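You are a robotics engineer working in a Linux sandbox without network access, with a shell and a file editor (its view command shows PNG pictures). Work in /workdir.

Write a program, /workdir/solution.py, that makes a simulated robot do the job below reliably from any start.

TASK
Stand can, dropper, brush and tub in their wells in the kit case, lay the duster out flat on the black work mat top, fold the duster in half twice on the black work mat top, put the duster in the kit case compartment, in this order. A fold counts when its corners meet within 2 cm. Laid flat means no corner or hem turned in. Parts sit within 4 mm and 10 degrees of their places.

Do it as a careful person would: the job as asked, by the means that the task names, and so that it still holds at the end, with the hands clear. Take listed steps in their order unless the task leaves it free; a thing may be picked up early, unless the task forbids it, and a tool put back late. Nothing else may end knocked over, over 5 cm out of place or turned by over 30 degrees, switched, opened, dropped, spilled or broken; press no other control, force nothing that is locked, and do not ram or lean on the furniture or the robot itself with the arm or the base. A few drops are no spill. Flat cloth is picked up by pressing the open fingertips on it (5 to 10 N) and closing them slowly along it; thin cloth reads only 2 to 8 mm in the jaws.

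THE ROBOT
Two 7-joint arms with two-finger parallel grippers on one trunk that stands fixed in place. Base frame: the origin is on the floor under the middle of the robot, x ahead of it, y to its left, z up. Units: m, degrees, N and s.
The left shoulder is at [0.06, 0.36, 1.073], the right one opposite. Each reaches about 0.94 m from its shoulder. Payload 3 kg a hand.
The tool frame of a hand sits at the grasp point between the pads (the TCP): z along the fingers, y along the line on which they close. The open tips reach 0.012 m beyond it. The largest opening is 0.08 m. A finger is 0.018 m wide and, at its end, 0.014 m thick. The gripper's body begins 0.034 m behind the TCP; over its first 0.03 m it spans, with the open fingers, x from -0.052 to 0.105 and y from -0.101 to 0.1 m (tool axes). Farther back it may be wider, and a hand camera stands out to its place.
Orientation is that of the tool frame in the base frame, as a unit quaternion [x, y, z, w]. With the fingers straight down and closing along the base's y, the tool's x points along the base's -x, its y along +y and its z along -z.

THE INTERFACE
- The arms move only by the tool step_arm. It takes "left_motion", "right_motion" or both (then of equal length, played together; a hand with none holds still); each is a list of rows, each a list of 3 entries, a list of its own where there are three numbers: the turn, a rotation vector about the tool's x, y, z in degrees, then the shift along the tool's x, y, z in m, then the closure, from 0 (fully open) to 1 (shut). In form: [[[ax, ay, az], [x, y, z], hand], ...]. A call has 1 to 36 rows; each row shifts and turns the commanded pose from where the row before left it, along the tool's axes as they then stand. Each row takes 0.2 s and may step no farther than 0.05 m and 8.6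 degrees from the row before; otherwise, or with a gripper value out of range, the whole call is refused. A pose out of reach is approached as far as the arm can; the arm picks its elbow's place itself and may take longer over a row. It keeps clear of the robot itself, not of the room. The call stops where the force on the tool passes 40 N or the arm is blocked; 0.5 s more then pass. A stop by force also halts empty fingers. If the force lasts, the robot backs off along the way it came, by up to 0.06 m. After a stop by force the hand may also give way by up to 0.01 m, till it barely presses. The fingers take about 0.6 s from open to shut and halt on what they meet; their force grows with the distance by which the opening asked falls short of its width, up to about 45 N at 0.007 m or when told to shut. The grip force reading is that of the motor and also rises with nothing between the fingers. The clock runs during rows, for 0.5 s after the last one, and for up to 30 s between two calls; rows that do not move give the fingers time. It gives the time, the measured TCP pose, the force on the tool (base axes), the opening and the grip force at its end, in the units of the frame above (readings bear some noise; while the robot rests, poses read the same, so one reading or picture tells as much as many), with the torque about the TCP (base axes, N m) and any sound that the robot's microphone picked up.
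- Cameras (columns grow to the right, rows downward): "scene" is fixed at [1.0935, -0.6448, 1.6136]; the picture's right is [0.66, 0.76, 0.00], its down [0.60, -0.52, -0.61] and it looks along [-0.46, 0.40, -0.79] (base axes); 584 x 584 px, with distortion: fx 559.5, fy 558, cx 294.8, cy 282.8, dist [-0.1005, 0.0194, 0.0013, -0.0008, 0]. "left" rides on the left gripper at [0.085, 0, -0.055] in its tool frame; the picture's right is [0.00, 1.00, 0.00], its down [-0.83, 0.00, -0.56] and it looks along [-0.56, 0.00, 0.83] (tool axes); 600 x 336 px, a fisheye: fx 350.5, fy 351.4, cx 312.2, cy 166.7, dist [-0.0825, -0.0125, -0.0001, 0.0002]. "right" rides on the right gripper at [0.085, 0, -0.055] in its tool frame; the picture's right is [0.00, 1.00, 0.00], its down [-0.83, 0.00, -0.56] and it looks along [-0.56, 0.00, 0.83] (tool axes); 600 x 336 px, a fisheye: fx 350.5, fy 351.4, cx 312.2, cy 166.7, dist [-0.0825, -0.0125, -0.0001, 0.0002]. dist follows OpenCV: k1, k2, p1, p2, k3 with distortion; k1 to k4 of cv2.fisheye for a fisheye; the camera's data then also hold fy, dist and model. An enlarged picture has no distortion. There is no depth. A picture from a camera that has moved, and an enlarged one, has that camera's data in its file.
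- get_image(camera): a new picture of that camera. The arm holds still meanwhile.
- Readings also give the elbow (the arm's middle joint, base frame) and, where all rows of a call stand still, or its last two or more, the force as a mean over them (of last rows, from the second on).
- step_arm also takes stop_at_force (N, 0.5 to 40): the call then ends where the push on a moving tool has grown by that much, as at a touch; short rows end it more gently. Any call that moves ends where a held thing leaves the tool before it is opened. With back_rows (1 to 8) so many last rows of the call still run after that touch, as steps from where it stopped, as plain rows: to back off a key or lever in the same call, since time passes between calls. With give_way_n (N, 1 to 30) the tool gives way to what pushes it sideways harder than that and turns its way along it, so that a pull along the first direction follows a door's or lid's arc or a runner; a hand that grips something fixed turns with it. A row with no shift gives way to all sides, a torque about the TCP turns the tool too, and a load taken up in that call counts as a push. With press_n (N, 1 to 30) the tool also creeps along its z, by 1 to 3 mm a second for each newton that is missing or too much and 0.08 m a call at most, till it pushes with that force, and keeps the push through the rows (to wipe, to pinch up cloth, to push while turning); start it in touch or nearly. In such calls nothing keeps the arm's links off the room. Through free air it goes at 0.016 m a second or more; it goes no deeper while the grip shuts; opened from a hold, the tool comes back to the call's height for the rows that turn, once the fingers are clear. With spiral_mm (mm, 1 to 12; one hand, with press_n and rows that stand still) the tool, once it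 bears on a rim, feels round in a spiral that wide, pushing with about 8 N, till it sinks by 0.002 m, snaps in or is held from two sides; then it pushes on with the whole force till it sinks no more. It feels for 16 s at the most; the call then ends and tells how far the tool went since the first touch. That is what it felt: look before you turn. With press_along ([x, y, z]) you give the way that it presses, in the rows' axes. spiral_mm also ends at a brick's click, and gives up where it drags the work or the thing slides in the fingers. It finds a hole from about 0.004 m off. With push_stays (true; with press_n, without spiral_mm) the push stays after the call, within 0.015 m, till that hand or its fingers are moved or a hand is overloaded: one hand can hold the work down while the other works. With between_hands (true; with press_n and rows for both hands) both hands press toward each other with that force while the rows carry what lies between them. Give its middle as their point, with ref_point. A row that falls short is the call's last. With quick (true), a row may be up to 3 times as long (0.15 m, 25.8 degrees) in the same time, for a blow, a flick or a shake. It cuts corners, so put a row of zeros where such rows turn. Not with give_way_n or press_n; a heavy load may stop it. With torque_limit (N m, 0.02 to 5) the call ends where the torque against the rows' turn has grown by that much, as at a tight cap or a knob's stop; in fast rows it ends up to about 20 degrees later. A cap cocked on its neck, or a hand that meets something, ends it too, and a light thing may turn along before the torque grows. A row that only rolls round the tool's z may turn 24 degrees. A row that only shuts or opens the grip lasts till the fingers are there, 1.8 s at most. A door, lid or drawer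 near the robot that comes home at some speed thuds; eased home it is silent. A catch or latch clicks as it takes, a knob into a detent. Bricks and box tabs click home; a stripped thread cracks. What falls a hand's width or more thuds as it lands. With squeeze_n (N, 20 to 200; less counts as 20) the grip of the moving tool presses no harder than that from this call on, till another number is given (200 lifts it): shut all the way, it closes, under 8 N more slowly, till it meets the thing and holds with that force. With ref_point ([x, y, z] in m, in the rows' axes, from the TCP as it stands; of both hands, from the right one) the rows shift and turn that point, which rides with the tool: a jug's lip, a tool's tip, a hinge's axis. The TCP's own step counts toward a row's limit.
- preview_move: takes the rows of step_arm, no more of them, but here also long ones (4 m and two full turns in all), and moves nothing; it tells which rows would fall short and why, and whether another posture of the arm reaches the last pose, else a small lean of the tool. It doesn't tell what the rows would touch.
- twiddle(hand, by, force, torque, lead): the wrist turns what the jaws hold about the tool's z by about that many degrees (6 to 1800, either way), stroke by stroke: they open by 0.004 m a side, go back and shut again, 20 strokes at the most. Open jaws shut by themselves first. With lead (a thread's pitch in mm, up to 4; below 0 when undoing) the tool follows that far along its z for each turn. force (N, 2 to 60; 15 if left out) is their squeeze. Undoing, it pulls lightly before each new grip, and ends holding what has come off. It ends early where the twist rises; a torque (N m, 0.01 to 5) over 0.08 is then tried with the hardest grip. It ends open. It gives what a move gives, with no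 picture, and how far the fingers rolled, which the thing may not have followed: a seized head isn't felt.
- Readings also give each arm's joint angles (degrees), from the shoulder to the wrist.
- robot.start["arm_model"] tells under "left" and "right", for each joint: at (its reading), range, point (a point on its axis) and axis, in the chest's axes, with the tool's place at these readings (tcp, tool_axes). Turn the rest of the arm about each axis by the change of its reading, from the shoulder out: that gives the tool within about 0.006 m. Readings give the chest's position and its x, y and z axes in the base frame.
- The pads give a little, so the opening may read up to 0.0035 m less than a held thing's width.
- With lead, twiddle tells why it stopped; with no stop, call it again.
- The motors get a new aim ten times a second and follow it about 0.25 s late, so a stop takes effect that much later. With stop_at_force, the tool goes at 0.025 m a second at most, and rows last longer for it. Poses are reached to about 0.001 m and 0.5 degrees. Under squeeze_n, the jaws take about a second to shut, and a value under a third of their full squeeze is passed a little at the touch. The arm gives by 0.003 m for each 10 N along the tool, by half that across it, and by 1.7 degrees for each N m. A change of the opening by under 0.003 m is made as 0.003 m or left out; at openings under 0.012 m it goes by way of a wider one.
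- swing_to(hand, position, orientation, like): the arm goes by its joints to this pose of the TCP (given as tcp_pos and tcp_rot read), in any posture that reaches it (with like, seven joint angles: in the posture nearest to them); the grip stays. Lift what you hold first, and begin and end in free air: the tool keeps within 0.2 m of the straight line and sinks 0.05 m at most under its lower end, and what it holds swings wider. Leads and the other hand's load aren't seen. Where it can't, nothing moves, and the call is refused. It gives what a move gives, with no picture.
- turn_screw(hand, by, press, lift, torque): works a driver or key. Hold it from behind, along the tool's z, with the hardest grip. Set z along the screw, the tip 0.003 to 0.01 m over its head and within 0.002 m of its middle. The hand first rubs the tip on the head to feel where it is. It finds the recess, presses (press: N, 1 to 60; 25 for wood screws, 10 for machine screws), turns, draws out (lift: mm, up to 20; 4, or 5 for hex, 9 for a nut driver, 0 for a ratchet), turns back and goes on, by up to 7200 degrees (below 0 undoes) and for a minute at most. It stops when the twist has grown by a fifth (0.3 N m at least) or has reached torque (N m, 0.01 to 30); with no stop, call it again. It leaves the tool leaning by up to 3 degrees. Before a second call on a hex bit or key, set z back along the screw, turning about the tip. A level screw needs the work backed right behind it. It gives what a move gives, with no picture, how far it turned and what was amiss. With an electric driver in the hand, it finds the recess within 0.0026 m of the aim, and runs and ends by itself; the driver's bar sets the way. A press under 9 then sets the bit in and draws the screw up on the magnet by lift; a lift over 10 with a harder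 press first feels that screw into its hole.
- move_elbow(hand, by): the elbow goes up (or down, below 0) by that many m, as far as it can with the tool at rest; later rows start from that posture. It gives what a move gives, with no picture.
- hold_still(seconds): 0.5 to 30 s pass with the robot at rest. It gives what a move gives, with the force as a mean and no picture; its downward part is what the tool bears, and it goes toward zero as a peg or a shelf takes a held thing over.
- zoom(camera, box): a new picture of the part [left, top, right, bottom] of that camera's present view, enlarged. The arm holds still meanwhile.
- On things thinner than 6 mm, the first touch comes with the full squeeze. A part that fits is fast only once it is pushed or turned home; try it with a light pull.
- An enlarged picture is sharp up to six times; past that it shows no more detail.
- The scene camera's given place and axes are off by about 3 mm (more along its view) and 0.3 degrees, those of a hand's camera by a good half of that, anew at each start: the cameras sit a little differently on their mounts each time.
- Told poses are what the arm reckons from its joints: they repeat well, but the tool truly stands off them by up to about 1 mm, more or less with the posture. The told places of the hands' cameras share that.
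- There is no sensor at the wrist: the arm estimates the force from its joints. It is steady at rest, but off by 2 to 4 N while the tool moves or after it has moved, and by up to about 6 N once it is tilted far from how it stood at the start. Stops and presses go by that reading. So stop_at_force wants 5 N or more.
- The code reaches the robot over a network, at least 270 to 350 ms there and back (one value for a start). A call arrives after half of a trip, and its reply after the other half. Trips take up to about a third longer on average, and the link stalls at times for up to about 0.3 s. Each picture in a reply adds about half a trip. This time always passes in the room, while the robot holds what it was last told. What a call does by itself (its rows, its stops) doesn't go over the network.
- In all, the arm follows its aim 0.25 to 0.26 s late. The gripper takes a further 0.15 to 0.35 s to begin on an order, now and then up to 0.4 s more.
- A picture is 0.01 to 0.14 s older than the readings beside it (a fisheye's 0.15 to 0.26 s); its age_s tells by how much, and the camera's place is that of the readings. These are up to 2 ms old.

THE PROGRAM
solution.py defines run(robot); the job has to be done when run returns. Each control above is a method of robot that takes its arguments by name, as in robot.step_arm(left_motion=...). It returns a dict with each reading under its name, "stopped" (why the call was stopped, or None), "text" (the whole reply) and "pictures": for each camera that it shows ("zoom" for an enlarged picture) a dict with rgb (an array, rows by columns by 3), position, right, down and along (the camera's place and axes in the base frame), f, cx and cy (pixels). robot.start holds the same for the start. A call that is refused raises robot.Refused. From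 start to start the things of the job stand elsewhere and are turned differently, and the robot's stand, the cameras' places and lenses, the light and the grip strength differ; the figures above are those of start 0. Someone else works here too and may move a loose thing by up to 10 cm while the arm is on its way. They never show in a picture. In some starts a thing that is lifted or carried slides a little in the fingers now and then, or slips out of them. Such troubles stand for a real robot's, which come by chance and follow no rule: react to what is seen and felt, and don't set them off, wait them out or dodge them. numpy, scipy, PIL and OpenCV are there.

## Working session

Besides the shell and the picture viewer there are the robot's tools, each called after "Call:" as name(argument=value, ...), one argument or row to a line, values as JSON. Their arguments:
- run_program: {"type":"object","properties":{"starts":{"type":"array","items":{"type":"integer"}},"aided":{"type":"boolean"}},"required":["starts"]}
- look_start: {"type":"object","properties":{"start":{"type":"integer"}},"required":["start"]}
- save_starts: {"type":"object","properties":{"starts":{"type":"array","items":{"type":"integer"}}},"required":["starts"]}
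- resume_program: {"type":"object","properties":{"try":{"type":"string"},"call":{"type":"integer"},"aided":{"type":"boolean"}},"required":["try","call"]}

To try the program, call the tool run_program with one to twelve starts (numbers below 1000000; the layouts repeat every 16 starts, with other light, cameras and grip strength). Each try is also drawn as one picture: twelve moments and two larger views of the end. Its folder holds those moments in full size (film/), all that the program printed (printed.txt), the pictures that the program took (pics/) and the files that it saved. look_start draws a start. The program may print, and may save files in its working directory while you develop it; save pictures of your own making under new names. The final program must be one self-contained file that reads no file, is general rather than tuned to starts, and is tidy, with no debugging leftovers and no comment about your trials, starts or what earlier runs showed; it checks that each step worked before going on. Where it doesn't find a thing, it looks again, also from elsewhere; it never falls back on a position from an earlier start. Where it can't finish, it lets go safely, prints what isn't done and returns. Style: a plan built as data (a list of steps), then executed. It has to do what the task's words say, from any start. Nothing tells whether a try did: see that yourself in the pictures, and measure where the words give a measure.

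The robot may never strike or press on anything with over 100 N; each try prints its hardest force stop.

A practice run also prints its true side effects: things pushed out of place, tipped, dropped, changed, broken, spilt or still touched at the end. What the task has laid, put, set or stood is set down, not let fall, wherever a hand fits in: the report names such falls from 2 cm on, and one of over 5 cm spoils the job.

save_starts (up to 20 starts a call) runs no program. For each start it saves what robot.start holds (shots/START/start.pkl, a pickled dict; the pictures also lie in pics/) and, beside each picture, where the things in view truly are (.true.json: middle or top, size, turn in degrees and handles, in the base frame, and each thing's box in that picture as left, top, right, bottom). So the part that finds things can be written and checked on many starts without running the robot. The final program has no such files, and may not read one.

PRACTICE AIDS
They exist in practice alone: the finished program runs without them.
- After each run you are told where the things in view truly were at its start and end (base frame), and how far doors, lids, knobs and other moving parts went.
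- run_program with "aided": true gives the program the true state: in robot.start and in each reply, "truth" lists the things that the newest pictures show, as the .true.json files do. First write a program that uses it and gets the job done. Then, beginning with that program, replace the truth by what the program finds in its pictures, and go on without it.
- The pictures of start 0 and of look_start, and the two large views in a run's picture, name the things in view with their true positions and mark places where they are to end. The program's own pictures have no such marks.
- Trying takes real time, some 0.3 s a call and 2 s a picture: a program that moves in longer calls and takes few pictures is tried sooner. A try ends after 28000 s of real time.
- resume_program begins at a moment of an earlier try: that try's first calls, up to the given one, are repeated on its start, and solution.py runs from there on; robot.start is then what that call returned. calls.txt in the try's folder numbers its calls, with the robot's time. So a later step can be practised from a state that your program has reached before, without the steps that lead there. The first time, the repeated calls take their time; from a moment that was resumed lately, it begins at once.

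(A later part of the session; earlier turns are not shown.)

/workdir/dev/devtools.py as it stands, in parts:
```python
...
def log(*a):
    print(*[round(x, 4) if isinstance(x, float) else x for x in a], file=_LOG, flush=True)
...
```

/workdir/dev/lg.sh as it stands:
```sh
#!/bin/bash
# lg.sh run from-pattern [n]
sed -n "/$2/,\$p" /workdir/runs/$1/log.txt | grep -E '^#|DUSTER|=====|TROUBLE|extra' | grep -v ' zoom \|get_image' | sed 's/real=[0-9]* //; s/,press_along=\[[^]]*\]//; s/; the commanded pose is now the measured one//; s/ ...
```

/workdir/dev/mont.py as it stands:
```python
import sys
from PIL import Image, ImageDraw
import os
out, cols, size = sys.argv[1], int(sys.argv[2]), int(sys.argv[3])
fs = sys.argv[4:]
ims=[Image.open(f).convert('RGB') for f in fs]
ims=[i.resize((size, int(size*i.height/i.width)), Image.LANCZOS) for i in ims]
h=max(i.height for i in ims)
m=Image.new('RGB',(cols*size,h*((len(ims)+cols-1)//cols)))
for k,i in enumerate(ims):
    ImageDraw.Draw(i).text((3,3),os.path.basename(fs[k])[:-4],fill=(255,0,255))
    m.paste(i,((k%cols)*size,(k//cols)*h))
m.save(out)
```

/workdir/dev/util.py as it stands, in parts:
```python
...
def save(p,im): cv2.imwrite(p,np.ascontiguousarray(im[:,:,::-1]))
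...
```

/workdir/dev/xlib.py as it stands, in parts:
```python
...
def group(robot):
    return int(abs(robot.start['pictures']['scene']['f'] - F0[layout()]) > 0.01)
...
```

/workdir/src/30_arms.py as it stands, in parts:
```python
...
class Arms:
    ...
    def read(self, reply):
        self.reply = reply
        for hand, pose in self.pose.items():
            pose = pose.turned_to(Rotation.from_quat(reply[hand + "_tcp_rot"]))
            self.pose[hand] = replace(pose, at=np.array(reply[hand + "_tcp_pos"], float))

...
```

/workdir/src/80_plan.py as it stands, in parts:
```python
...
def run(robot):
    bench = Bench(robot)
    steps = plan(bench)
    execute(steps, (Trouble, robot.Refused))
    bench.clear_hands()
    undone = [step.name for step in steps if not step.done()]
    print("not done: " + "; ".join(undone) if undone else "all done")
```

Call:
run_program(
  starts=[1,5,6,7,9,10,11,12,13,14,15,17],
  aided=true,
)

```text
start 1: the program ran to its end; ended at 567 s after 225 calls; force stops 0; side effects: none; picture: runs/041_start1/film.png
truly, at the start (base frame, m): spray can middle [0.773, -0.356, 0.794], turned -177.0 degrees; oil dropper middle [0.687, -0.364, 0.777], turned 154.0 degrees; dusting brush middle [0.614, -0.33, 0.786], turned 77.0 degrees; swab tub middle [0.942, -0.356, 0.779], turned -161.0 degrees; duster middle [0.738, 0.13, 0.756], its own corners [[0.653, 0.221, 0.746], [0.634, 0.039, 0.745], [0.844, 0.04, 0.745], [0.845, 0.221, 0.745]], 54% lying open; black work mat top top [0.78, -0.145, 0.742], turned -90.0 degrees; kit case compartment top [0.725, -0.517, 0.744], turned -90.0 degrees; rag dish middle [0.74, 0.13, 0.751], turned -90.0 degrees; new battery middle [0.67, 0.288, 0.771], turned -82.0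 degrees; kit case middle [0.76, -0.517, 0.757], turned -90.0 degrees; thick lens middle [0.768, 0.36, 0.85], turned -90.0 degrees
truly, at the end (base frame, m): spray can middle [0.85, -0.444, 0.798], turned -178.0 degrees; oil dropper middle [0.851, -0.491, 0.781], turned 135.0 degrees; dusting brush middle [0.85, -0.531, 0.789], turned 20.0 degrees; swab tub middle [0.85, -0.586, 0.783], turned -121.0 degrees; duster middle [0.748, -0.14, 0.743], its own corners [[0.608, -0.005, 0.743], [0.618, -0.274, 0.743], [0.877, -0.27, 0.747], [0.873, -0.004, 0.743]], 100% lying open; black work mat top top [0.78, -0.145, 0.742], turned -90.0 degrees; kit case compartment top [0.725, -0.517, 0.744], turned -90.0 degrees; thick lens middle [0.768, 0.36, 0.85], turned -90.0 degrees; new battery middle [0.67, 0.288, 0.771], turned -82.0 degrees; reflector cup middle [0.768, 0.36, 0.833], turned -90.0 degrees; lantern head middle [0.768, 0.36, 0.825], turned -90.0 degrees; kit case middle [0.76, -0.517, 0.757], turned -90.0 degrees; light puck middle [0.768, 0.36, 0.826], turned -90.0 degrees; sponge middle [0.25, -0.67, 0.776]; lantern body middle [0.768, 0.36, 0.769], turned -90.0 degrees
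stand the brush in its well: stopped in row 4 (right hand): the held thing left the tool
lay the duster flat: it does not look right
fold the duster once: the left hand has pinched 0.0 mm of cloth
fold the duster once: the left hand has pinched 0.0 mm of cloth
fold the duster once: the left hand has pinched 0.0 mm of cloth
fold the duster once: the left hand has pinched 0.0 mm of cloth
not done: fold the duster once; fold the duster again; put the duster in the compartment

start 5: the program ran to its end; ended at 337 s after 154 calls; force stops 0; side effects: none; picture: runs/041_start5/film.png
truly, at the start (base frame, m): spray can middle [0.881, -0.376, 0.794], turned 160.0 degrees; oil dropper middle [0.586, -0.354, 0.777], turned 40.0 degrees; dusting brush middle [0.667, -0.329, 0.786], turned -104.0 degrees; swab tub middle [0.732, -0.362, 0.779], turned -95.0 degrees; duster middle [0.668, 0.14, 0.756], its own corners [[0.582, 0.23, 0.746], [0.566, 0.047, 0.745], [0.776, 0.052, 0.745], [0.774, 0.233, 0.745]], 54% lying open; black work mat top top [0.73, -0.145, 0.742], turned -90.0 degrees; kit case compartment top [0.675, -0.517, 0.744], turned -90.0 degrees; rag dish middle [0.67, 0.14, 0.751], turned -89.0 degrees; new battery middle [0.62, 0.288, 0.771], turned -82.0 degrees; thick lens middle [0.718, 0.36, 0.85], turned -90.0 degrees; reflector cup middle [0.718, 0.36, 0.833], turned -90.0 degrees; lantern head middle [0.718, 0.36, 0.825], turned -90.0 degrees; kit case middle [0.71, -0.517, 0.757], turned -90.0 degrees
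truly, at the end (base frame, m): spray can middle [0.8, -0.445, 0.798], turned 159.0 degrees; oil dropper middle [0.8, -0.49, 0.781], turned 100.0 degrees; dusting brush middle [0.8, -0.531, 0.789], turned -64.0 degrees; swab tub middle [0.8, -0.584, 0.783], turned -55.0 degrees; duster middle [0.679, -0.515, 0.748], its own corners [[0.744, -0.451, 0.745], [0.736, -0.444, 0.745], [0.728, -0.44, 0.748], [0.736, -0.45, 0.747]], 28% lying open; black work mat top top [0.73, -0.145, 0.742], turned -90.0 degrees; kit case compartment top [0.675, -0.517, 0.744], turned -90.0 degrees; thick lens middle [0.718, 0.36, 0.85], turned -90.0 degrees; reflector cup middle [0.718, 0.36, 0.833], turned -90.0 degrees; lantern head middle [0.718, 0.36, 0.825], turned -90.0 degrees; kit case middle [0.71, -0.517, 0.757], turned -90.0 degrees; new battery middle [0.62, 0.288, 0.771], turned -82.0 degrees; lantern body middle [0.718, 0.36, 0.769], turned -90.0 degrees; sponge middle [0.2, -0.67, 0.776]
all done
f1 [6,2][5,2] w3.6/5.4 f2 13 [[0,2],[-7,1],[1,-6],[5,3]] w10.9 end 20

start 6: the program ran to its end; ended at 553 s after 261 calls; force stops 0; side effects: none; picture: runs/041_start6/film.png
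truly, at the start (base frame, m): spray can middle [0.936, -0.42, 0.794], turned 52.0 degrees; oil dropper middle [0.616, -0.37, 0.777], turned -17.0 degrees; dusting brush middle [0.557, -0.382, 0.785], turned -79.0 degrees; swab tub middle [0.767, -0.352, 0.779], turned 163.0 degrees; duster middle [0.676, 0.137, 0.756], its own corners [[0.582, 0.217, 0.746], [0.584, 0.033, 0.745], [0.793, 0.06, 0.745], [0.772, 0.24, 0.745]], 54% lying open; black work mat top top [0.73, -0.145, 0.742], turned -90.0 degrees; kit case compartment top [0.675, -0.517, 0.744], turned -90.0 degrees; rag dish middle [0.679, 0.137, 0.751], turned -83.0 degrees; new battery middle [0.62, 0.288, 0.771], turned -82.0 degrees; thick lens middle [0.718, 0.36, 0.85], turned -90.0 degrees; lantern head middle [0.718, 0.36, 0.825], turned -90.0 degrees; kit case middle [0.71, -0.517, 0.757], turned -90.0 degrees
truly, at the end (base frame, m): spray can middle [0.799, -0.501, 0.798], turned 80.0 degrees; oil dropper middle [0.813, -0.544, 0.781], turned 114.0 degrees; dusting brush middle [0.825, -0.583, 0.789], turned -21.0 degrees; swab tub middle [0.843, -0.634, 0.783], turned -109.0 degrees; duster middle [0.673, -0.53, 0.761], its own corners [[0.745, -0.47, 0.762], [0.722, -0.482, 0.752], [0.726, -0.474, 0.756], [0.734, -0.468, 0.759]], 22% lying open; black work mat top top [0.73, -0.145, 0.742], turned -90.0 degrees; kit case compartment top [0.703, -0.607, 0.744], turned -72.0 degrees; thick lens middle [0.718, 0.36, 0.85], turned -90.0 degrees; lantern head middle [0.718, 0.36, 0.825], turned -90.0 degrees; new battery middle [0.62, 0.288, 0.771], turned -82.0 degrees; kit case middle [0.736, -0.597, 0.757], turned -72.0 degrees; lantern body middle [0.718, 0.36, 0.769], turned -90.0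 degrees; sponge middle [0.2, -0.67, 0.776]
stand the dropper in its well: stopped in row 17 (right hand): the held thing left the tool
put the duster in the compartment: it does not look right
stand the can in its well: the can is not to be seen
stand the can in its well: the case is not to be seen
stand the can in its well: the case is not to be seen
stand the can in its well: the case is not to be seen
stand the can in its well: the case is not to be seen
stand the can in its well: the case is not to be seen
stand the can in its well: the case is not to be seen
stand the can in its well: the case is not to be seen
not done: stand the can in its well; stand the dropper in its well; stand the brush in its well; stand the tub in its well; put the duster in the compartment
f1 [7,4][1,3] w3.6/4.5 f2 13 [[1,2],[-6,2],[-2,-6],[7,2]] w4.5 end 28 f2 28 [[0,6],[-5,-2],[-6,-11],[11,8]]

start 7: the program ran to its end; ended at 439 s after 202 calls; force stops 0; side effects: none; picture: runs/041_start7/film.png
truly, at the start (base frame, m): spray can middle [0.898, -0.437, 0.794], turned -59.0 degrees; oil dropper middle [0.555, -0.325, 0.777], turned 127.0 degrees; dusting brush middle [0.614, -0.372, 0.785], turned -38.0 degrees; swab tub middle [0.821, -0.338, 0.779], turned 123.0 degrees; duster middle [0.67, 0.126, 0.756], its own corners [[0.59, 0.221, 0.746], [0.562, 0.039, 0.745], [0.772, 0.032, 0.745], [0.782, 0.213, 0.745]], 54% lying open; black work mat top top [0.73, -0.145, 0.742], turned -90.0 degrees; kit case compartment top [0.675, -0.517, 0.744], turned -90.0 degrees; rag dish middle [0.672, 0.126, 0.751], turned -92.0 degrees; thick lens middle [0.718, 0.36, 0.85], turned -90.0 degrees; reflector cup middle [0.718, 0.36, 0.833], turned -90.0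 degrees; lantern head middle [0.718, 0.36, 0.825], turned -90.0 degrees; new battery middle [0.62, 0.288, 0.771], turned -82.0 degrees; lantern body middle [0.718, 0.36, 0.769], turned -90.0 degrees; scrap tray middle [0.862, 0.26, 0.755], turned -90.0 degrees; kit case middle [0.71, -0.517, 0.757], turned -90.0 degrees
truly, at the end (base frame, m): spray can middle [0.799, -0.445, 0.798], turned -65.0 degrees; oil dropper middle [0.8, -0.491, 0.781], turned -172.0 degrees; dusting brush middle [0.8, -0.531, 0.789], turned -8.0 degrees; swab tub middle [0.8, -0.584, 0.783], turned 152.0 degrees; duster middle [0.754, -0.114, 0.746], its own corners [[0.841, -0.108, 0.743], [0.841, -0.112, 0.743], [0.839, -0.088, 0.743], [0.843, -0.088, 0.743]], 28% lying open; black work mat top top [0.73, -0.145, 0.742], turned -90.0 degrees; kit case compartment top [0.675, -0.517, 0.744], turned -90.0 degrees; thick lens middle [0.718, 0.36, 0.85], turned -90.0 degrees; reflector cup middle [0.718, 0.36, 0.833], turned -90.0 degrees; lantern head middle [0.718, 0.36, 0.825], turned -90.0 degrees; kit case middle [0.71, -0.517, 0.757], turned -90.0 degrees; new battery middle [0.62, 0.288, 0.771], turned -82.0 degrees; lantern body middle [0.718, 0.36, 0.769], turned -90.0 degrees; sponge middle [0.2, -0.67, 0.776]
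stand the can in its well: stopped in row 5 (right hand): the held thing left the tool
put the duster in the compartment: the right hand has pinched 2.2 mm of cloth
put the duster in the compartment: the right hand has pinched 2.0 mm of cloth
put the duster in the compartment: the right hand has pinched 2.2 mm of cloth
put the duster in the compartment: the right hand has pinched 2.0 mm of cloth
not done: put the duster in the compartment
f1 [2,3][5,4] w3.8/4.0 f2 25 [[-2,7],[-5,4],[6,-17],[1,6]] w2.2 f2 25 [[-3,10],[-6,8],[6,-14],[3,-4]] w2.0 f2 25 [[-3,11],[-6,9],[5,-13],[5,-7]] w2.2 f2 25 [[-3,11],[-6,9],[4,-13],[4,-7]] w2.0 f2 24 [[-2,11],[-6,10],[4,-12],[3,-8]]

start 9: the program ran to its end; ended at 559 s after 254 calls; force stops 0; side effects: none; picture: runs/041_start9/film.png
truly, at the start (base frame, m): spray can middle [0.809, -0.418, 0.794], turned -125.0 degrees; oil dropper middle [0.656, -0.413, 0.777], turned 51.0 degrees; dusting brush middle [0.703, -0.395, 0.785], turned -10.0 degrees; swab tub middle [0.919, -0.41, 0.779], turned 49.0 degrees; duster middle [0.673, 0.102, 0.756], its own corners [[0.594, 0.198, 0.746], [0.564, 0.017, 0.745], [0.774, 0.006, 0.745], [0.786, 0.187, 0.745]], 54% lying open; black work mat top top [0.73, -0.195, 0.742], turned -90.0 degrees; kit case compartment top [0.675, -0.567, 0.744], turned -90.0 degrees; new battery middle [0.62, 0.238, 0.771], turned -82.0 degrees; rag dish middle [0.676, 0.102, 0.751], turned -93.0 degrees; thick lens middle [0.718, 0.31, 0.85], turned -90.0 degrees; reflector cup middle [0.718, 0.31, 0.833], turned -90.0 degrees; lantern head middle [0.718, 0.31, 0.825], turned -90.0 degrees; sponge middle [0.2, -0.72, 0.776]; lantern body middle [0.718, 0.31, 0.769], turned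 -90.0 degrees
truly, at the end (base frame, m): spray can middle [0.781, -0.653, 0.798], turned -124.0 degrees; oil dropper middle [0.78, -0.698, 0.781], turned 112.0 degrees; dusting brush middle [0.782, -0.74, 0.789], turned 34.0 degrees; swab tub middle [0.782, -0.794, 0.783], turned 100.0 degrees; duster middle [0.679, -0.584, 0.75], its own corners [[0.757, -0.532, 0.741], [0.75, -0.539, 0.741], [0.741, -0.534, 0.743], [0.746, -0.528, 0.742]], 21% lying open; black work mat top top [0.73, -0.195, 0.742], turned -90.0 degrees; kit case compartment top [0.657, -0.727, 0.744], turned -89.0 degrees; thick lens middle [0.718, 0.31, 0.85], turned -90.0 degrees; lantern head middle [0.718, 0.31, 0.825], turned -90.0 degrees; new battery middle [0.62, 0.238, 0.771], turned -82.0 degrees; lantern body middle [0.718, 0.31, 0.769], turned -90.0 degrees; kit case middle [0.692, -0.726, 0.757], turned -89.0 degrees
fold the duster again: the right hand has pinched 9.7 mm of cloth
put the duster in the compartment: the right arm fell short
put the duster in the compartment: it does not look right
stand the can in its well: the can is not to be seen
stand the can in its well: the case is not to be seen
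stand the can in its well: the case is not to be seen
stand the can in its well: the case is not to be seen
stand the can in its well: the case is not to be seen
stand the can in its well: the case is not to be seen
stand the can in its well: the case is not to be seen
stand the can in its well: the case is not to be seen
not done: stand the can in its well; stand the dropper in its well; stand the brush in its well; stand the tub in its well; put the duster in the compartment
f1 [9,0][2,0] w3.8/9.7 f1 [14,-6][4,1] w4.0/4.1 f2 16 [[-4,6],[-7,1],[2,-7],[9,0]] w6.1 f2 17 [[-7,3],[-7,-2],[6,-4],[9,3]] w8.3 end 16 f2 16 [[-4,4],[-7,-3],[3,-5],[8,4]]

start 10: the program ran to its end; ended at 792 s after 310 calls; force stops 0; side effects: none; picture: runs/041_start10/film.png
truly, at the start (base frame, m): spray can middle [0.74, -0.37, 0.794], turned -71.0 degrees; oil dropper middle [0.909, -0.355, 0.777], turned -5.0 degrees; dusting brush middle [0.658, -0.367, 0.785], turned 4.0 degrees; swab tub middle [0.585, -0.333, 0.78], turned -92.0 degrees; duster middle [0.673, 0.13, 0.756], its own corners [[0.594, 0.225, 0.746], [0.565, 0.044, 0.745], [0.775, 0.035, 0.745], [0.786, 0.216, 0.745]], 54% lying open; black work mat top top [0.73, -0.145, 0.742], turned -90.0 degrees; kit case compartment top [0.675, -0.517, 0.744], turned -90.0 degrees; thick lens middle [0.718, 0.36, 0.85], turned -90.0 degrees; rag dish middle [0.676, 0.13, 0.751], turned -93.0 degrees; reflector cup middle [0.718, 0.36, 0.833], turned -90.0 degrees; lantern head middle [0.718, 0.36, 0.825], turned -90.0 degrees; new battery middle [0.62, 0.288, 0.771], turned -82.0 degrees; lantern body middle [0.718, 0.36, 0.769], turned -90.0 degrees; scrap tray middle [0.862, 0.26, 0.755],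 turned -90.0 degrees
truly, at the end (base frame, m): spray can middle [0.8, -0.445, 0.798], turned -71.0 degrees; oil dropper middle [0.8, -0.491, 0.781], turned 56.0 degrees; dusting brush middle [0.8, -0.533, 0.789], turned 34.0 degrees; swab tub middle [0.799, -0.585, 0.783], turned -52.0 degrees; duster middle [0.723, -0.103, 0.745], its own corners [[0.838, 0.044, 0.745], [0.86, -0.221, 0.743], [0.609, -0.238, 0.743], [0.645, 0.019, 0.743]], 85% lying open; black work mat top top [0.73, -0.145, 0.742], turned -90.0 degrees; kit case compartment top [0.675, -0.517, 0.744], turned -90.0 degrees; thick lens middle [0.718, 0.36, 0.85], turned -90.0 degrees; reflector cup middle [0.718, 0.36, 0.833], turned -90.0 degrees; lantern head middle [0.718, 0.36, 0.825], turned -90.0 degrees; kit case middle [0.71, -0.517, 0.757], turned -90.0 degrees; new battery middle [0.62, 0.288, 0.771], turned -82.0 degrees; lantern body middle [0.718, 0.36, 0.769], turned -90.0 degrees; sponge middle [0.2, -0.67, 0.776]
lay the duster flat: it does not look right
lay the duster flat: it does not look right
lay the duster flat: it does not look right
lay the duster flat: it does not look right
lay the duster flat: it does not look right
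open the duster out on the mat: the left hand has pinched 0.0 mm of cloth
open the duster out on the mat: the left hand has pinched 0.0 mm of cloth
open the duster out on the mat: the left hand has pinched 0.0 mm of cloth
not done: open the duster out on the mat; lay the duster flat; fold the duster once; fold the duster again; put the duster in the compartment

start 11: the program ran to its end; ended at 420 s after 206 calls; force stops 0; side effects: none; picture: runs/041_start11/film.png
truly, at the start (base frame, m): spray can middle [0.803, -0.343, 0.794], turned 94.0 degrees; oil dropper middle [0.587, -0.369, 0.777], turned 26.0 degrees; dusting brush middle [0.918, -0.423, 0.785], turned -123.0 degrees; swab tub middle [0.673, -0.356, 0.779], turned 119.0 degrees; duster middle [0.677, 0.127, 0.756], its own corners [[0.593, 0.219, 0.746], [0.572, 0.036, 0.745], [0.783, 0.037, 0.745], [0.785, 0.218, 0.745]], 52% lying open; black work mat top top [0.73, -0.145, 0.742], turned -90.0 degrees; kit case compartment top [0.675, -0.517, 0.744], turned -90.0 degrees; rag dish middle [0.679, 0.127, 0.751], turned -90.0 degrees; new battery middle [0.62, 0.288, 0.771], turned -82.0 degrees; kit case middle [0.71, -0.517, 0.757], turned -90.0 degrees; thick lens middle [0.718, 0.36, 0.85], turned -90.0 degrees; reflector cup middle [0.718, 0.36, 0.833], turned -90.0 degrees; lantern head middle [0.718, 0.36, 0.825], turned -90.0 degrees; scrap tray middle [0.862, 0.26, 0.755], turned -90.0 degrees; sponge middle [0.2, -0.67, 0.776]; lantern body middle [0.718, 0.36, 0.769], turned -90.0 degrees
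truly, at the end (base frame, m): spray can middle [0.799, -0.443, 0.798], turned 89.0 degrees; oil dropper middle [0.799, -0.49, 0.781], turned 56.0 degrees; dusting brush middle [0.8, -0.529, 0.789], turned -53.0 degrees; swab tub middle [0.8, -0.583, 0.783], turned 158.0 degrees; duster middle [0.682, -0.513, 0.748], its own corners [[0.75, -0.445, 0.746], [0.746, -0.453, 0.745], [0.741, -0.451, 0.747], [0.74, -0.442, 0.749]], 27% lying open; black work mat top top [0.73, -0.145, 0.742], turned -90.0 degrees; kit case compartment top [0.675, -0.516, 0.744], turned -90.0 degrees; thick lens middle [0.718, 0.36, 0.85], turned -90.0 degrees; reflector cup middle [0.718, 0.36, 0.833], turned -90.0 degrees; lantern head middle [0.718, 0.36, 0.825], turned -90.0 degrees; kit case middle [0.71, -0.516, 0.757], turned -90.0 degrees; new battery middle [0.62, 0.288, 0.771], turned -82.0 degrees; lantern body middle [0.718, 0.36, 0.769], turned -90.0 degrees; sponge middle [0.2, -0.67, 0.776]
stand the can in its well: stopped in row 4 (right hand): the held thing left the tool
stand the can in its well: stopped in row 5 (right hand): the held thing left the tool
all done
f1 [6,2][3,1] w3.8/4.1 f2 13 [[-3,6],[-4,0],[1,-7],[6,1]] w4.3 end 13

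start 12: the program ran to its end; ended at 669 s after 290 calls; force stops 2, the hardest at 60 N; side effects: none; picture: runs/041_start12/film.png
truly, at the start (base frame, m): spray can middle [0.794, -0.376, 0.794], turned -94.0 degrees; oil dropper middle [0.859, -0.375, 0.777], turned 65.0 degrees; dusting brush middle [0.942, -0.28, 0.785], turned 164.0 degrees; swab tub middle [0.664, -0.358, 0.779], turned -119.0 degrees; duster middle [0.677, 0.145, 0.756], its own corners [[0.593, 0.236, 0.746], [0.573, 0.054, 0.745], [0.783, 0.054, 0.745], [0.786, 0.235, 0.745]], 52% lying open; black work mat top top [0.73, -0.145, 0.742], turned -90.0 degrees; kit case compartment top [0.675, -0.517, 0.744], turned -90.0 degrees; rag dish middle [0.68, 0.144, 0.751], turned -90.0 degrees; new battery middle [0.62, 0.288, 0.771], turned -82.0 degrees; kit case middle [0.71, -0.517, 0.757], turned -90.0 degrees; thick lens middle [0.718, 0.36, 0.85], turned -90.0 degrees; reflector cup middle [0.718, 0.36, 0.833], turned -90.0 degrees; lantern head middle [0.718, 0.36, 0.825], turned -90.0 degrees; light puck middle [0.718, 0.36, 0.826], turned -90.0 degrees
truly, at the end (base frame, m): spray can middle [0.738, -0.346, 0.798], turned -94.0 degrees; oil dropper middle [0.739, -0.391, 0.781], turned -146.0 degrees; dusting brush middle [0.739, -0.432, 0.789], turned -155.0 degrees; swab tub middle [0.738, -0.487, 0.783], turned -78.0 degrees; duster middle [0.646, -0.475, 0.753], its own corners [[0.704, -0.412, 0.782], [0.7, -0.418, 0.745], [0.692, -0.407, 0.746], [0.696, -0.401, 0.747]], 22% lying open; black work mat top top [0.73, -0.145, 0.742], turned -90.0 degrees; kit case compartment top [0.614, -0.418, 0.744], turned -90.0 degrees; kit case middle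 [0.649, -0.418, 0.757], turned -90.0 degrees; thick lens middle [0.718, 0.36, 0.85], turned -90.0 degrees; reflector cup middle [0.718, 0.36, 0.833], turned -90.0 degrees; lantern head middle [0.718, 0.36, 0.825], turned -90.0 degrees; light puck middle [0.718, 0.36, 0.826], turned -90.0 degrees; new battery middle [0.62, 0.288, 0.771], turned -82.0 degrees; lantern body middle [0.718, 0.36, 0.769], turned -90.0 degrees; sponge middle [0.2, -0.67, 0.776]
put the duster in the compartment: the right hand has pinched 3.3 mm of cloth
put the duster in the compartment: it does not look right
stand the can in its well: the can cannot be made out
put the duster in the compartment: e tool passed its limit at 46 N (the readings are from after the stop)
put the duster in the compartment: e tool passed its limit at 60 N (the readings are from after the stop)
not done: put the duster in the compartment
f1 [5,4][6,5] w3.6/3.9 f2 38 [[-4,14],[-4,-3],[5,-23],[3,11]] w3.3 f2 30 [[-5,15],[-8,5],[0,-14],[12,-6]] w3.9 end 36 f2 36 [[-6,2],[-9,0],[-6,1],[21,-3]] w8.4 f2 25 [[-7,4],[-9,0],[2,-6],[15,2]] w7.5 f2 38 [[-5,7],[-6,0],[5,-7],[6,0]]

start 13: the program ran to its end; ended at 278 s after 156 calls; force stops 0; side effects: none; picture: runs/041_start13/film.png
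truly, at the start (base frame, m): spray can middle [0.882, -0.387, 0.794], turned -176.0 degrees; oil dropper middle [0.614, -0.378, 0.777], turned 47.0 degrees; dusting brush middle [0.673, -0.355, 0.785], turned -101.0 degrees; swab tub middle [0.764, -0.35, 0.779], turned -75.0 degrees; duster middle [0.667, 0.151, 0.756], its own corners [[0.585, 0.244, 0.746], [0.561, 0.062, 0.745], [0.771, 0.059, 0.745], [0.777, 0.24, 0.745]], 54% lying open; black work mat top top [0.73, -0.145, 0.742], turned -90.0 degrees; kit case compartment top [0.675, -0.517, 0.744], turned -90.0 degrees; rag dish middle [0.67, 0.151, 0.751], turned -91.0 degrees; new battery middle [0.62, 0.288, 0.771], turned -82.0 degrees; thick lens middle [0.718, 0.36, 0.85], turned -90.0 degrees; reflector cup middle [0.718, 0.36, 0.833], turned -90.0 degrees; lantern head middle [0.718, 0.36, 0.825], turned -90.0 degrees; kit case middle [0.71, -0.517, 0.757], turned -90.0 degrees; lantern body middle [0.718, 0.36, 0.769], turned -90.0 degrees; scrap tray middle [0.862, 0.26, 0.755], turned -90.0 degrees
truly, at the end (base frame, m): spray can middle [0.799, -0.446, 0.798], turned -176.0 degrees; oil dropper middle [0.651, -0.383, 0.751], turned 97.0 degrees; dusting brush middle [0.673, -0.355, 0.785], turned -101.0 degrees; swab tub middle [0.764, -0.35, 0.779], turned -75.0 degrees; duster middle [0.667, 0.151, 0.756], its own corners [[0.585, 0.244, 0.746], [0.561, 0.062, 0.745], [0.771, 0.059, 0.745], [0.777, 0.24, 0.745]], 54% lying open; black work mat top top [0.73, -0.145, 0.742], turned -90.0 degrees; kit case compartment top [0.675, -0.517, 0.744], turned -90.0 degrees; thick lens middle [0.718, 0.36, 0.85], turned -90.0 degrees; reflector cup middle [0.718, 0.36, 0.833], turned -90.0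 degrees; lantern head middle [0.718, 0.36, 0.825], turned -90.0 degrees; kit case middle [0.71, -0.517, 0.757], turned -90.0 degrees; new battery middle [0.62, 0.288, 0.771], turned -82.0 degrees; lantern body middle [0.718, 0.36, 0.769], turned -90.0 degrees; sponge middle [0.2, -0.67, 0.776]
stand the dropper in its well: stopped in row 5 (right hand): the held thing left the tool
stand the dropper in its well: there is no room to roll the dropper
stand the dropper in its well: there is no room to roll the dropper
stand the dropper in its well: there is no room to roll the dropper
stand the dropper in its well: there is no room to roll the dropper
stand the dropper in its well: there is no room to roll the dropper
stand the dropper in its well: there is no room to roll the dropper
stand the dropper in its well: there is no room to roll the dropper
not done: stand the dropper in its well; stand the brush in its well; stand the tub in its well; open the duster out on the mat; lay the duster flat; fold the duster once; fold the duster again; put the duster in the compartment

start 14: the program ran to its end; ended at 334 s after 149 calls; force stops 0; side effects: none; picture: runs/041_start14/film.png
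truly, at the start (base frame, m): spray can middle [0.806, -0.336, 0.794], turned -51.0 degrees; oil dropper middle [0.632, -0.258, 0.779], turned -163.0 degrees; dusting brush middle [0.631, -0.375, 0.785], turned -118.0 degrees; swab tub middle [0.736, -0.351, 0.779], turned -96.0 degrees; duster middle [0.667, 0.153, 0.756], its own corners [[0.584, 0.246, 0.746], [0.562, 0.064, 0.745], [0.772, 0.061, 0.745], [0.777, 0.242, 0.745]], 53% lying open; black work mat top top [0.73, -0.145, 0.742], turned -90.0 degrees; kit case compartment top [0.675, -0.517, 0.744], turned -90.0 degrees; rag dish middle [0.669, 0.153, 0.751], turned -91.0 degrees; new battery middle [0.62, 0.288, 0.771], turned -82.0 degrees
truly, at the end (base frame, m): spray can middle [0.801, -0.444, 0.798], turned -50.0 degrees; oil dropper middle [0.8, -0.49, 0.781], turned -83.0 degrees; dusting brush middle [0.799, -0.532, 0.789], turned -89.0 degrees; swab tub middle [0.799, -0.585, 0.783], turned -47.0 degrees; duster middle [0.693, -0.141, 0.744], its own corners [[0.8, -0.03, 0.743], [0.712, -0.286, 0.745], [0.708, -0.287, 0.743], [0.793, -0.032, 0.743]], 53% lying open; black work mat top top [0.73, -0.145, 0.742], turned -90.0 degrees; kit case compartment top [0.675, -0.517, 0.744], turned -90.0 degrees; rag dish middle [0.67, 0.153, 0.751], turned -91.0 degrees; kit case middle [0.71, -0.517, 0.757], turned -90.0 degrees; new battery middle [0.62, 0.288, 0.771], turned -82.0 degrees; sponge middle [0.2, -0.67, 0.776]
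fold the duster again: the left arm fell short
fold the duster again: the left arm fell short
fold the duster again: the left arm fell short
fold the duster again: the left arm fell short
fold the duster again: the left arm fell short
not done: fold the duster again; put the duster in the compartment
f1 [6,4][3,2] w58.3/59.2 f1 [6,4][3,2] w58.9/58.1

start 15: the program ran to its end; ended at 380 s after 171 calls; force stops 0; side effects: none; picture: runs/041_start15/film.png
truly, at the start (base frame, m): spray can middle [0.836, -0.36, 0.794], turned -116.0 degrees; oil dropper middle [0.583, -0.36, 0.777], turned -171.0 degrees; dusting brush middle [0.677, -0.369, 0.785], turned 157.0 degrees; swab tub middle [0.757, -0.357, 0.779], turned -82.0 degrees; duster middle [0.677, 0.149, 0.756], its own corners [[0.595, 0.242, 0.746], [0.57, 0.06, 0.745], [0.78, 0.056, 0.745], [0.787, 0.236, 0.745]], 54% lying open; black work mat top top [0.73, -0.145, 0.742], turned -90.0 degrees; kit case compartment top [0.675, -0.517, 0.744], turned -90.0 degrees; rag dish middle [0.679, 0.148, 0.751], turned -92.0 degrees; new battery middle [0.62, 0.288, 0.771], turned -82.0 degrees; thick lens middle [0.718, 0.36, 0.85], turned -90.0 degrees; reflector cup middle [0.718, 0.36, 0.833], turned -90.0 degrees; lantern head middle [0.718, 0.36, 0.825], turned -90.0 degrees; kit case middle [0.71, -0.517, 0.757], turned -90.0 degrees; lantern body middle [0.718, 0.36, 0.769], turned -90.0 degrees; scrap tray middle [0.862, 0.26, 0.755], turned -90.0 degrees
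truly, at the end (base frame, m): spray can middle [0.8, -0.447, 0.798], turned -115.0 degrees; oil dropper middle [0.799, -0.492, 0.781], turned -111.0 degrees; dusting brush middle [0.799, -0.532, 0.789], turned -173.0 degrees; swab tub middle [0.8, -0.586, 0.783], turned -63.0 degrees; duster middle [0.675, -0.518, 0.748], its own corners [[0.742, -0.449, 0.746], [0.736, -0.458, 0.745], [0.732, -0.454, 0.747], [0.734, -0.447, 0.748]], 26% lying open; black work mat top top [0.73, -0.145, 0.742], turned -90.0 degrees; kit case compartment top [0.675, -0.518, 0.744], turned -90.0 degrees; thick lens middle [0.718, 0.36, 0.85], turned -90.0 degrees; reflector cup middle [0.718, 0.36, 0.833], turned -90.0 degrees; lantern head middle [0.718, 0.36, 0.825], turned -90.0 degrees; kit case middle [0.71, -0.518, 0.757], turned -90.0 degrees; new battery middle [0.62, 0.288, 0.771], turned -82.0 degrees; lantern body middle [0.718, 0.36, 0.769], turned -90.0 degrees; sponge middle [0.2, -0.67, 0.776]
stand the tub in its well: the tub is not in the jaws
all done
f1 [7,1][2,1] w3.6/4.0 f2 13 [[-2,5],[-5,1],[1,-7],[6,1]] w3.9 end 12

start 17: the program ran to its end; ended at 392 s after 192 calls; force stops 0; side effects: none; picture: runs/041_start17/film.png
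truly, at the start (base frame, m): spray can middle [0.773, -0.356, 0.794], turned -177.0 degrees; oil dropper middle [0.687, -0.364, 0.777], turned 154.0 degrees; dusting brush middle [0.614, -0.33, 0.786], turned 77.0 degrees; swab tub middle [0.942, -0.356, 0.779], turned -161.0 degrees; duster middle [0.738, 0.13, 0.756], its own corners [[0.653, 0.221, 0.746], [0.634, 0.039, 0.745], [0.844, 0.04, 0.745], [0.845, 0.221, 0.745]], 54% lying open; black work mat top top [0.78, -0.145, 0.742], turned -90.0 degrees; kit case compartment top [0.725, -0.517, 0.744], turned -90.0 degrees; rag dish middle [0.74, 0.13, 0.751], turned -90.0 degrees; new battery middle [0.67, 0.288, 0.771], turned -82.0 degrees; kit case middle [0.76, -0.517, 0.757], turned -90.0 degrees; sponge middle [0.25, -0.67, 0.776]; thick lens middle [0.768, 0.36, 0.85], turned -90.0 degrees; reflector cup middle [0.768, 0.36, 0.833], turned -90.0 degrees; lantern head middle [0.768, 0.36, 0.825], turned -90.0 degrees
truly, at the end (base frame, m): spray can middle [0.849, -0.447, 0.798], turned -177.0 degrees; oil dropper middle [0.848, -0.493, 0.781], turned 134.0 degrees; dusting brush middle [0.75, -0.4, 0.776], turned -156.0 degrees; swab tub middle [0.942, -0.356, 0.779], turned -161.0 degrees; duster middle [0.738, 0.13, 0.756], its own corners [[0.653, 0.221, 0.746], [0.634, 0.039, 0.745], [0.844, 0.04, 0.745], [0.845, 0.221, 0.745]], 54% lying open; black work mat top top [0.78, -0.145, 0.742], turned -90.0 degrees; kit case compartment top [0.725, -0.521, 0.744], turned -90.0 degrees; thick lens middle [0.768, 0.36, 0.85], turned -90.0 degrees; reflector cup middle [0.768, 0.36, 0.833], turned -90.0 degrees; new battery middle [0.67, 0.288, 0.771], turned -82.0 degrees; lantern head middle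 [0.768, 0.36, 0.825], turned -90.0 degrees; kit case middle [0.76, -0.52, 0.757], turned -90.0 degrees; sponge middle [0.25, -0.67, 0.776]; lantern body middle [0.768, 0.36, 0.769], turned -90.0 degrees
stand the brush in its well: stopped in row 6 (right hand): the held thing left the tool
stand the brush in its well: stopped in row 14 (right hand): the held thing left the tool
stand the brush in its well: ommanded pose now lies on the row's line, as far along as the tool got
stand the brush in its well: stopped in row 14 (right hand): the held thing left the tool
stand the brush in its well: ommanded pose now lies on the row's line, as far along as the tool got
stand the brush in its well: ommanded pose now lies on the row's line, as far along as the tool got
stand the brush in its well: ommanded pose now lies on the row's line, as far along as the tool got
stand the brush in its well: ommanded pose now lies on the row's line, as far along as the tool got
not done: stand the brush in its well; stand the tub in its well; open the duster out on the mat; lay the duster flat; fold the duster once; fold the duster again; put the duster in the compartment
```

```bash
cd /workdir; cat > dev/t_case.py <<'E'
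import sys,glob,json,os
for r in sys.argv[1:]:
    print(r, os.listdir('/workdir/runs/'+r)[:9], len(glob.glob(f'/workdir/runs/{r}/pics/*.true.json')))
E
python3 dev/t_case.py 041_start6; for s in 6 9 12; do echo "-- $s"; grep -E 'fit_wells|follow_case|=====' runs/041_start$s/log.txt | cut -c1-75 | awk '/=====/{printf "\n%s %s %s %s %s|", $2,$3,$4,$(NF-1),$NF; next}{printf " %s", substr($0,14)}' | head -14 | cut -c1-150; echo;  bash dev/lg.sh 041_start$s '===== put the' 9 | cut -c1-150 | tail -n +2; done
```

```text
041_start6 ['log.txt', 'film', 'calls.txt', 'solution.py', 'printed.txt', 'pics', 'film.png'] 0
-- 6

find the mat call 0|  [ 0.799  -0.5158] 0.19 0.99
stand the can call 9|  [ 0.7981 -0.5157] 0.19 0.1  [ 0.8053 -0.5139] 0.12 0.02  [ 0.7986 -0.5156] -0.19 0.1  [ 0.7981 -0.5157] 0.2 0.1  [ 0.798  -0.51
stand the dropper call 31|
recover stand the call 40| se Frame(origin=array([ 0.796, -0.518]), yaw=-0.00271362805746  [ 0.7988 -0.5163] 0.01 1.0
stand the dropper call 47|  [ 0.7982 -0.5165] 0.06 0.44  [ 0.7966 -0.516 ] 0.2 1.0
stand the brush call 86|  [ 0.7986 -0.5175] 0.08 0.82  [ 0.7978 -0.5167] 0.07 1.0
stand the tub call 105|  [ 0.7986 -0.5173] 0.08 0.63
open the duster call 124|
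lay the duster call 137|
fold the duster call 154|
fold the duster call 166|
put the duster call 178|  [ 0.7975 -0.5186] 0.62 0.15  [ 0.8087 -0.5182] -0.28 0.12  [ 0.7991 -0.5088] 0.25 0.12  [ 0.7957 -0.5093] 0.44 0.15  [ 0.793
recover put the call 187|

#179 t=408.7 r11   | r [.6574,-.2477,.7809] F[.3,-.9,-2.0] w.0282 g.0
#180 t=41.4 r4,stop_at_force=7   | r [.6568,-.2457,.7594] F[.2,-1.2,-1.1] w.0282 g.1
#181 t=413.4 r11,press_n=7   | r [.6643,-.2329,.757] F[.8,-3.3,7.4] w.0045 g27.5
#182 t=419.8 r28   | r [.6763,-.5716,.7628] F[1.7,.4,-.5] w.003 g43.6
#183 t=428.8 r11   | r [.6758,-.572,.8624] F[-1.4,-.9,-.6] w.0219 g.1
#184 t=432.1 l9,r9   | l [.5207,.2501,.9801] F[-1.2,-.6,.5] w.0405 g.0 | r [.4907,-.5172,1.1266] F[1.0,.3,-.6] w.0399 g.1
#186 t=434.6 r6   | r [.71,-.5172,.9669] F[1.2,-.9,.6] w.0801 g.2
===== recover put the duster in the compartment call 187
-- 9

find the mat call 0|  [ 0.7982 -0.5673] 0.06 0.99
stand the can call 9|  [ 0.7984 -0.5674] -0.18 0.85  [ 0.7974 -0.5673] 0.03 0.99
stand the dropper call 31|  [ 0.7978 -0.5681] -0.31 0.39  [ 0.7975 -0.5673] 0.03 1.0
stand the brush call 50|  [ 0.7981 -0.5678] -0.33 0.64  [ 0.7961 -0.5671] -0.33 0.93
stand the tub call 69|  [ 0.7979 -0.5679] -0.33 0.43
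open the duster call 88|
lay the duster call 101|
fold the duster call 118|
fold the duster call 130|
recover fold the call 137|
fold the duster call 143|
put the duster call 155|
recover put the call 159|

#156 t=368.2 r11   | r [.6574,-.2972,.7821] F[-.5,.3,1.9] w.029 g.2
#157 t=369.9 r4,stop_at_force=7   | r [.6562,-.2981,.7582] F[.9,.9,2.3] w.029 g.1
#158 t=373.0 r11,press_n=7   | r [.6636,-.2861,.7582] F[-1.6,-2.1,8.1] w.0061 g17.5
#159 t=379.4 r28   | r [.6852,-.6186,.785] F[.0,11.8,4.0] w.0034 g24.1
TROUBLE the right arm fell short
===== recover put the duster in the compartment call 159
#160 hold_still seconds=.5
#161 t=385.9 r11   | r [.6807,-.6225,.8614] F[-.6,1.4,.4] w.0301 g.0
-- 12

find the mat call 0|  [ 0.7993 -0.5164] 0.17 0.99
stand the can call 9|  [ 0.7991 -0.5171] -0.04 0.89  [ 0.7992 -0.516 ] 0.09 1.0
stand the dropper call 31|  [ 0.7993 -0.5177] -0.08 0.51  [ 0.7992 -0.5166] 0.15 1.0
stand the brush call 50|  [ 0.7989 -0.5176] 0.15 0.2  [ 0.7989 -0.5176] 0.14 0.2  [ 0.7989 -0.5175] 0.14 0.2  [ 0.7989 -0.5175] 0.15 0.2  [ 0.7988 -0.
stand the tub call 69|  [ 0.7993 -0.5173] 0.15 0.63
open the duster call 88|
lay the duster call 101|
fold the duster call 118|
fold the duster call 130|
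put the duster call 142|
recover put the call 145|
put the duster call 151|  [ 0.7968 -0.5169] -0.93 0.1  [ 0.8102 -0.515 ] 1.2 0.15  [ 0.8023 -0.5071] 0.71 0.08  [ 0.7915 -0.5077] 0.55 0.11  [ 0.7929 
recover put the call 160|

#143 t=329.0 r11   | r [.6707,-.2524,.7819] F[-1.2,-.3,-2.0] w.0285 g.1
#144 t=33.9 r4,stop_at_force=7   | r [.6704,-.2544,.7599] F[-4.0,-.8,-.5] w.0285 g.0
#145 t=334.5 r11,press_n=7   | r [.678,-.2417,.7576] F[-2.6,-2.9,7.0] w.0033 g31.8
TROUBLE the right hand has pinched 3.3 mm of cloth
===== recover put the duster in the compartment call 145
#146 hold_still seconds=.5
#147 t=337.2 r2   | r [.6806,-.2344,.7578] F[-2.5,-1.5,2.0] w.0033 g31.6
#148 t=34.9 r14,press_n=4   | r [.6719,-.2505,.7593] F[-1.0,5.2,3.1] w.0402 g.0
```

```bash
cd /workdir && ls runs/041_start6/film | tr '\n' ' '; python3 - <<'E'
import glob
from PIL import Image, ImageDraw
rows=[]
for s in (6,9,12):
    fs=sorted(glob.glob(f'runs/041_start{s}/film/*'))
    fs=[f for f in fs if 'scene' in f or True][:12]
    rows.append([(Image.open(f).convert('RGB'),f.split('/')[-1]) for f in fs[4:11]])
m=Image.new('RGB',(7*200,3*260))
for j,r in enumerate(rows):
    for i,(im,n) in enumerate(r):
        w,h=im.size; c=im.crop((int(.12*w),int(.3*h),int(.66*w),h)).resize((200,260)); ImageDraw.Draw(c).text((2,2),n,fill=(255,0,255)); m.paste(c,(i*200,j*260))
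m.save('/tmp/m.png')
E
```

```text
00_0s.png 01_29s.png 02_52s.png 03_80s.png 04_111s.png 05_140s.png 06_186s.png 07_237s.png 08_299s.png 09_373s.png 10_468s.png 11_553s.png 
```

View /tmp/m.png

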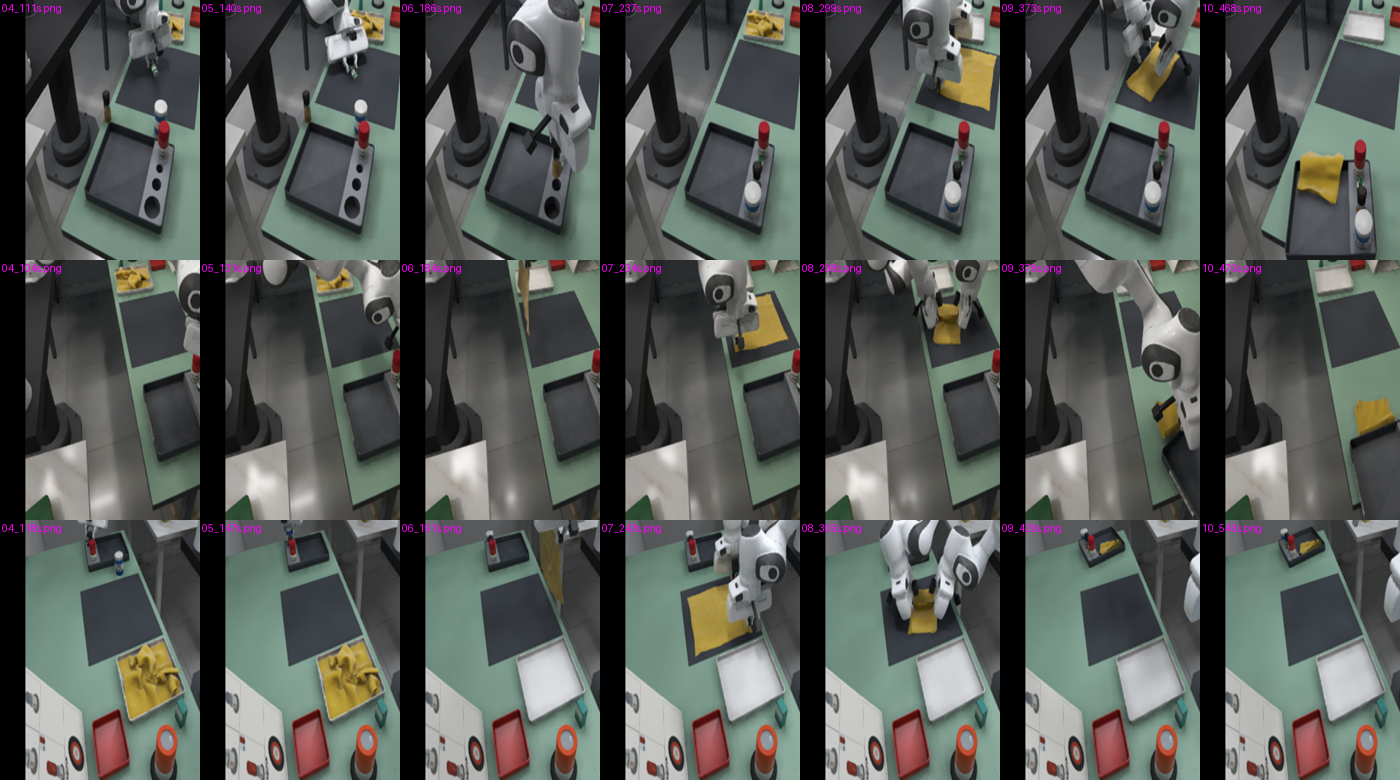

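```bash
cd /workdir && sed -n '180,186p' runs/041_start6/calls.txt | cut -c1-200; python3 - <<'E'
import glob,subprocess,re
fs=[]
for s,ks in ((6,(178,185)),(9,(155,163)),(12,(151,158))):
    L=open(f'runs/041_start{s}/log.txt').read().splitlines()
    Z=[int(re.match(r'#(\d+)',l).group(1)) for l in L if re.match(r'#\d+ zoom',l)]
    P=sorted(glob.glob(f'runs/041_start{s}/pics/*_zoom.png'))
    for k in ks:
        i=min(range(len(Z)),key=lambda i:abs(Z[i]-k)); fs.append(P[i])
    print(s,len(Z),len(P))
subprocess.run(['python3','dev/mont.py','/tmp/m.png','3','400',*fs[::2],*fs[1::2]])
E
bash dev/lg.sh 041_start12 '===== put the duster in the compartment call 151' 8 | cut -c1-130
```

```text
180 410.4 s step_arm
181 413.4 s step_arm
182 419.8 s step_arm
183 428.8 s step_arm
184 432.1 s step_arm
185 432.4 s zoom
186 434.6 s step_arm
6 64 64
9 61 61
12 101 101
===== put the duster in the compartment call 151
#152 t=348.9 r11   | r [.6711,-.233,.7816] F[-1.0,1.0,-1.2] w.0318 g.2
#153 t=35.6 r4,stop_at_force=7   | r [.6708,-.2315,.7589] F[-1.2,-1.4,-.1] w.0318 g.0
#154 t=353.9 r12,press_n=7   | r [.6828,-.2192,.7566] F[-2.8,-3.6,7.4] w.0039 g22.5
#155 t=36.6 r29   | r [.6783,-.5723,.7612] F[-1.1,-.1,-.9] w.0039 g22.2
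#156 t=364.0 r11   | r [.6781,-.5721,.8603] F[-3.5,-.4,-2.5] w.0219 g.0
#157 t=366.8 l9,r9   | l [.5194,.2501,.98] F[.2,-1.8,.5] w.0396 g.0 | r [.4896,-.5169,1.1284] F[-2.4,.1,-1.8] w.0399 g.1
#159 t=37.4 r6   | r [.7116,-.5189,.9651] F[-.5,-.5,-2.1] w.0798 g.1
```

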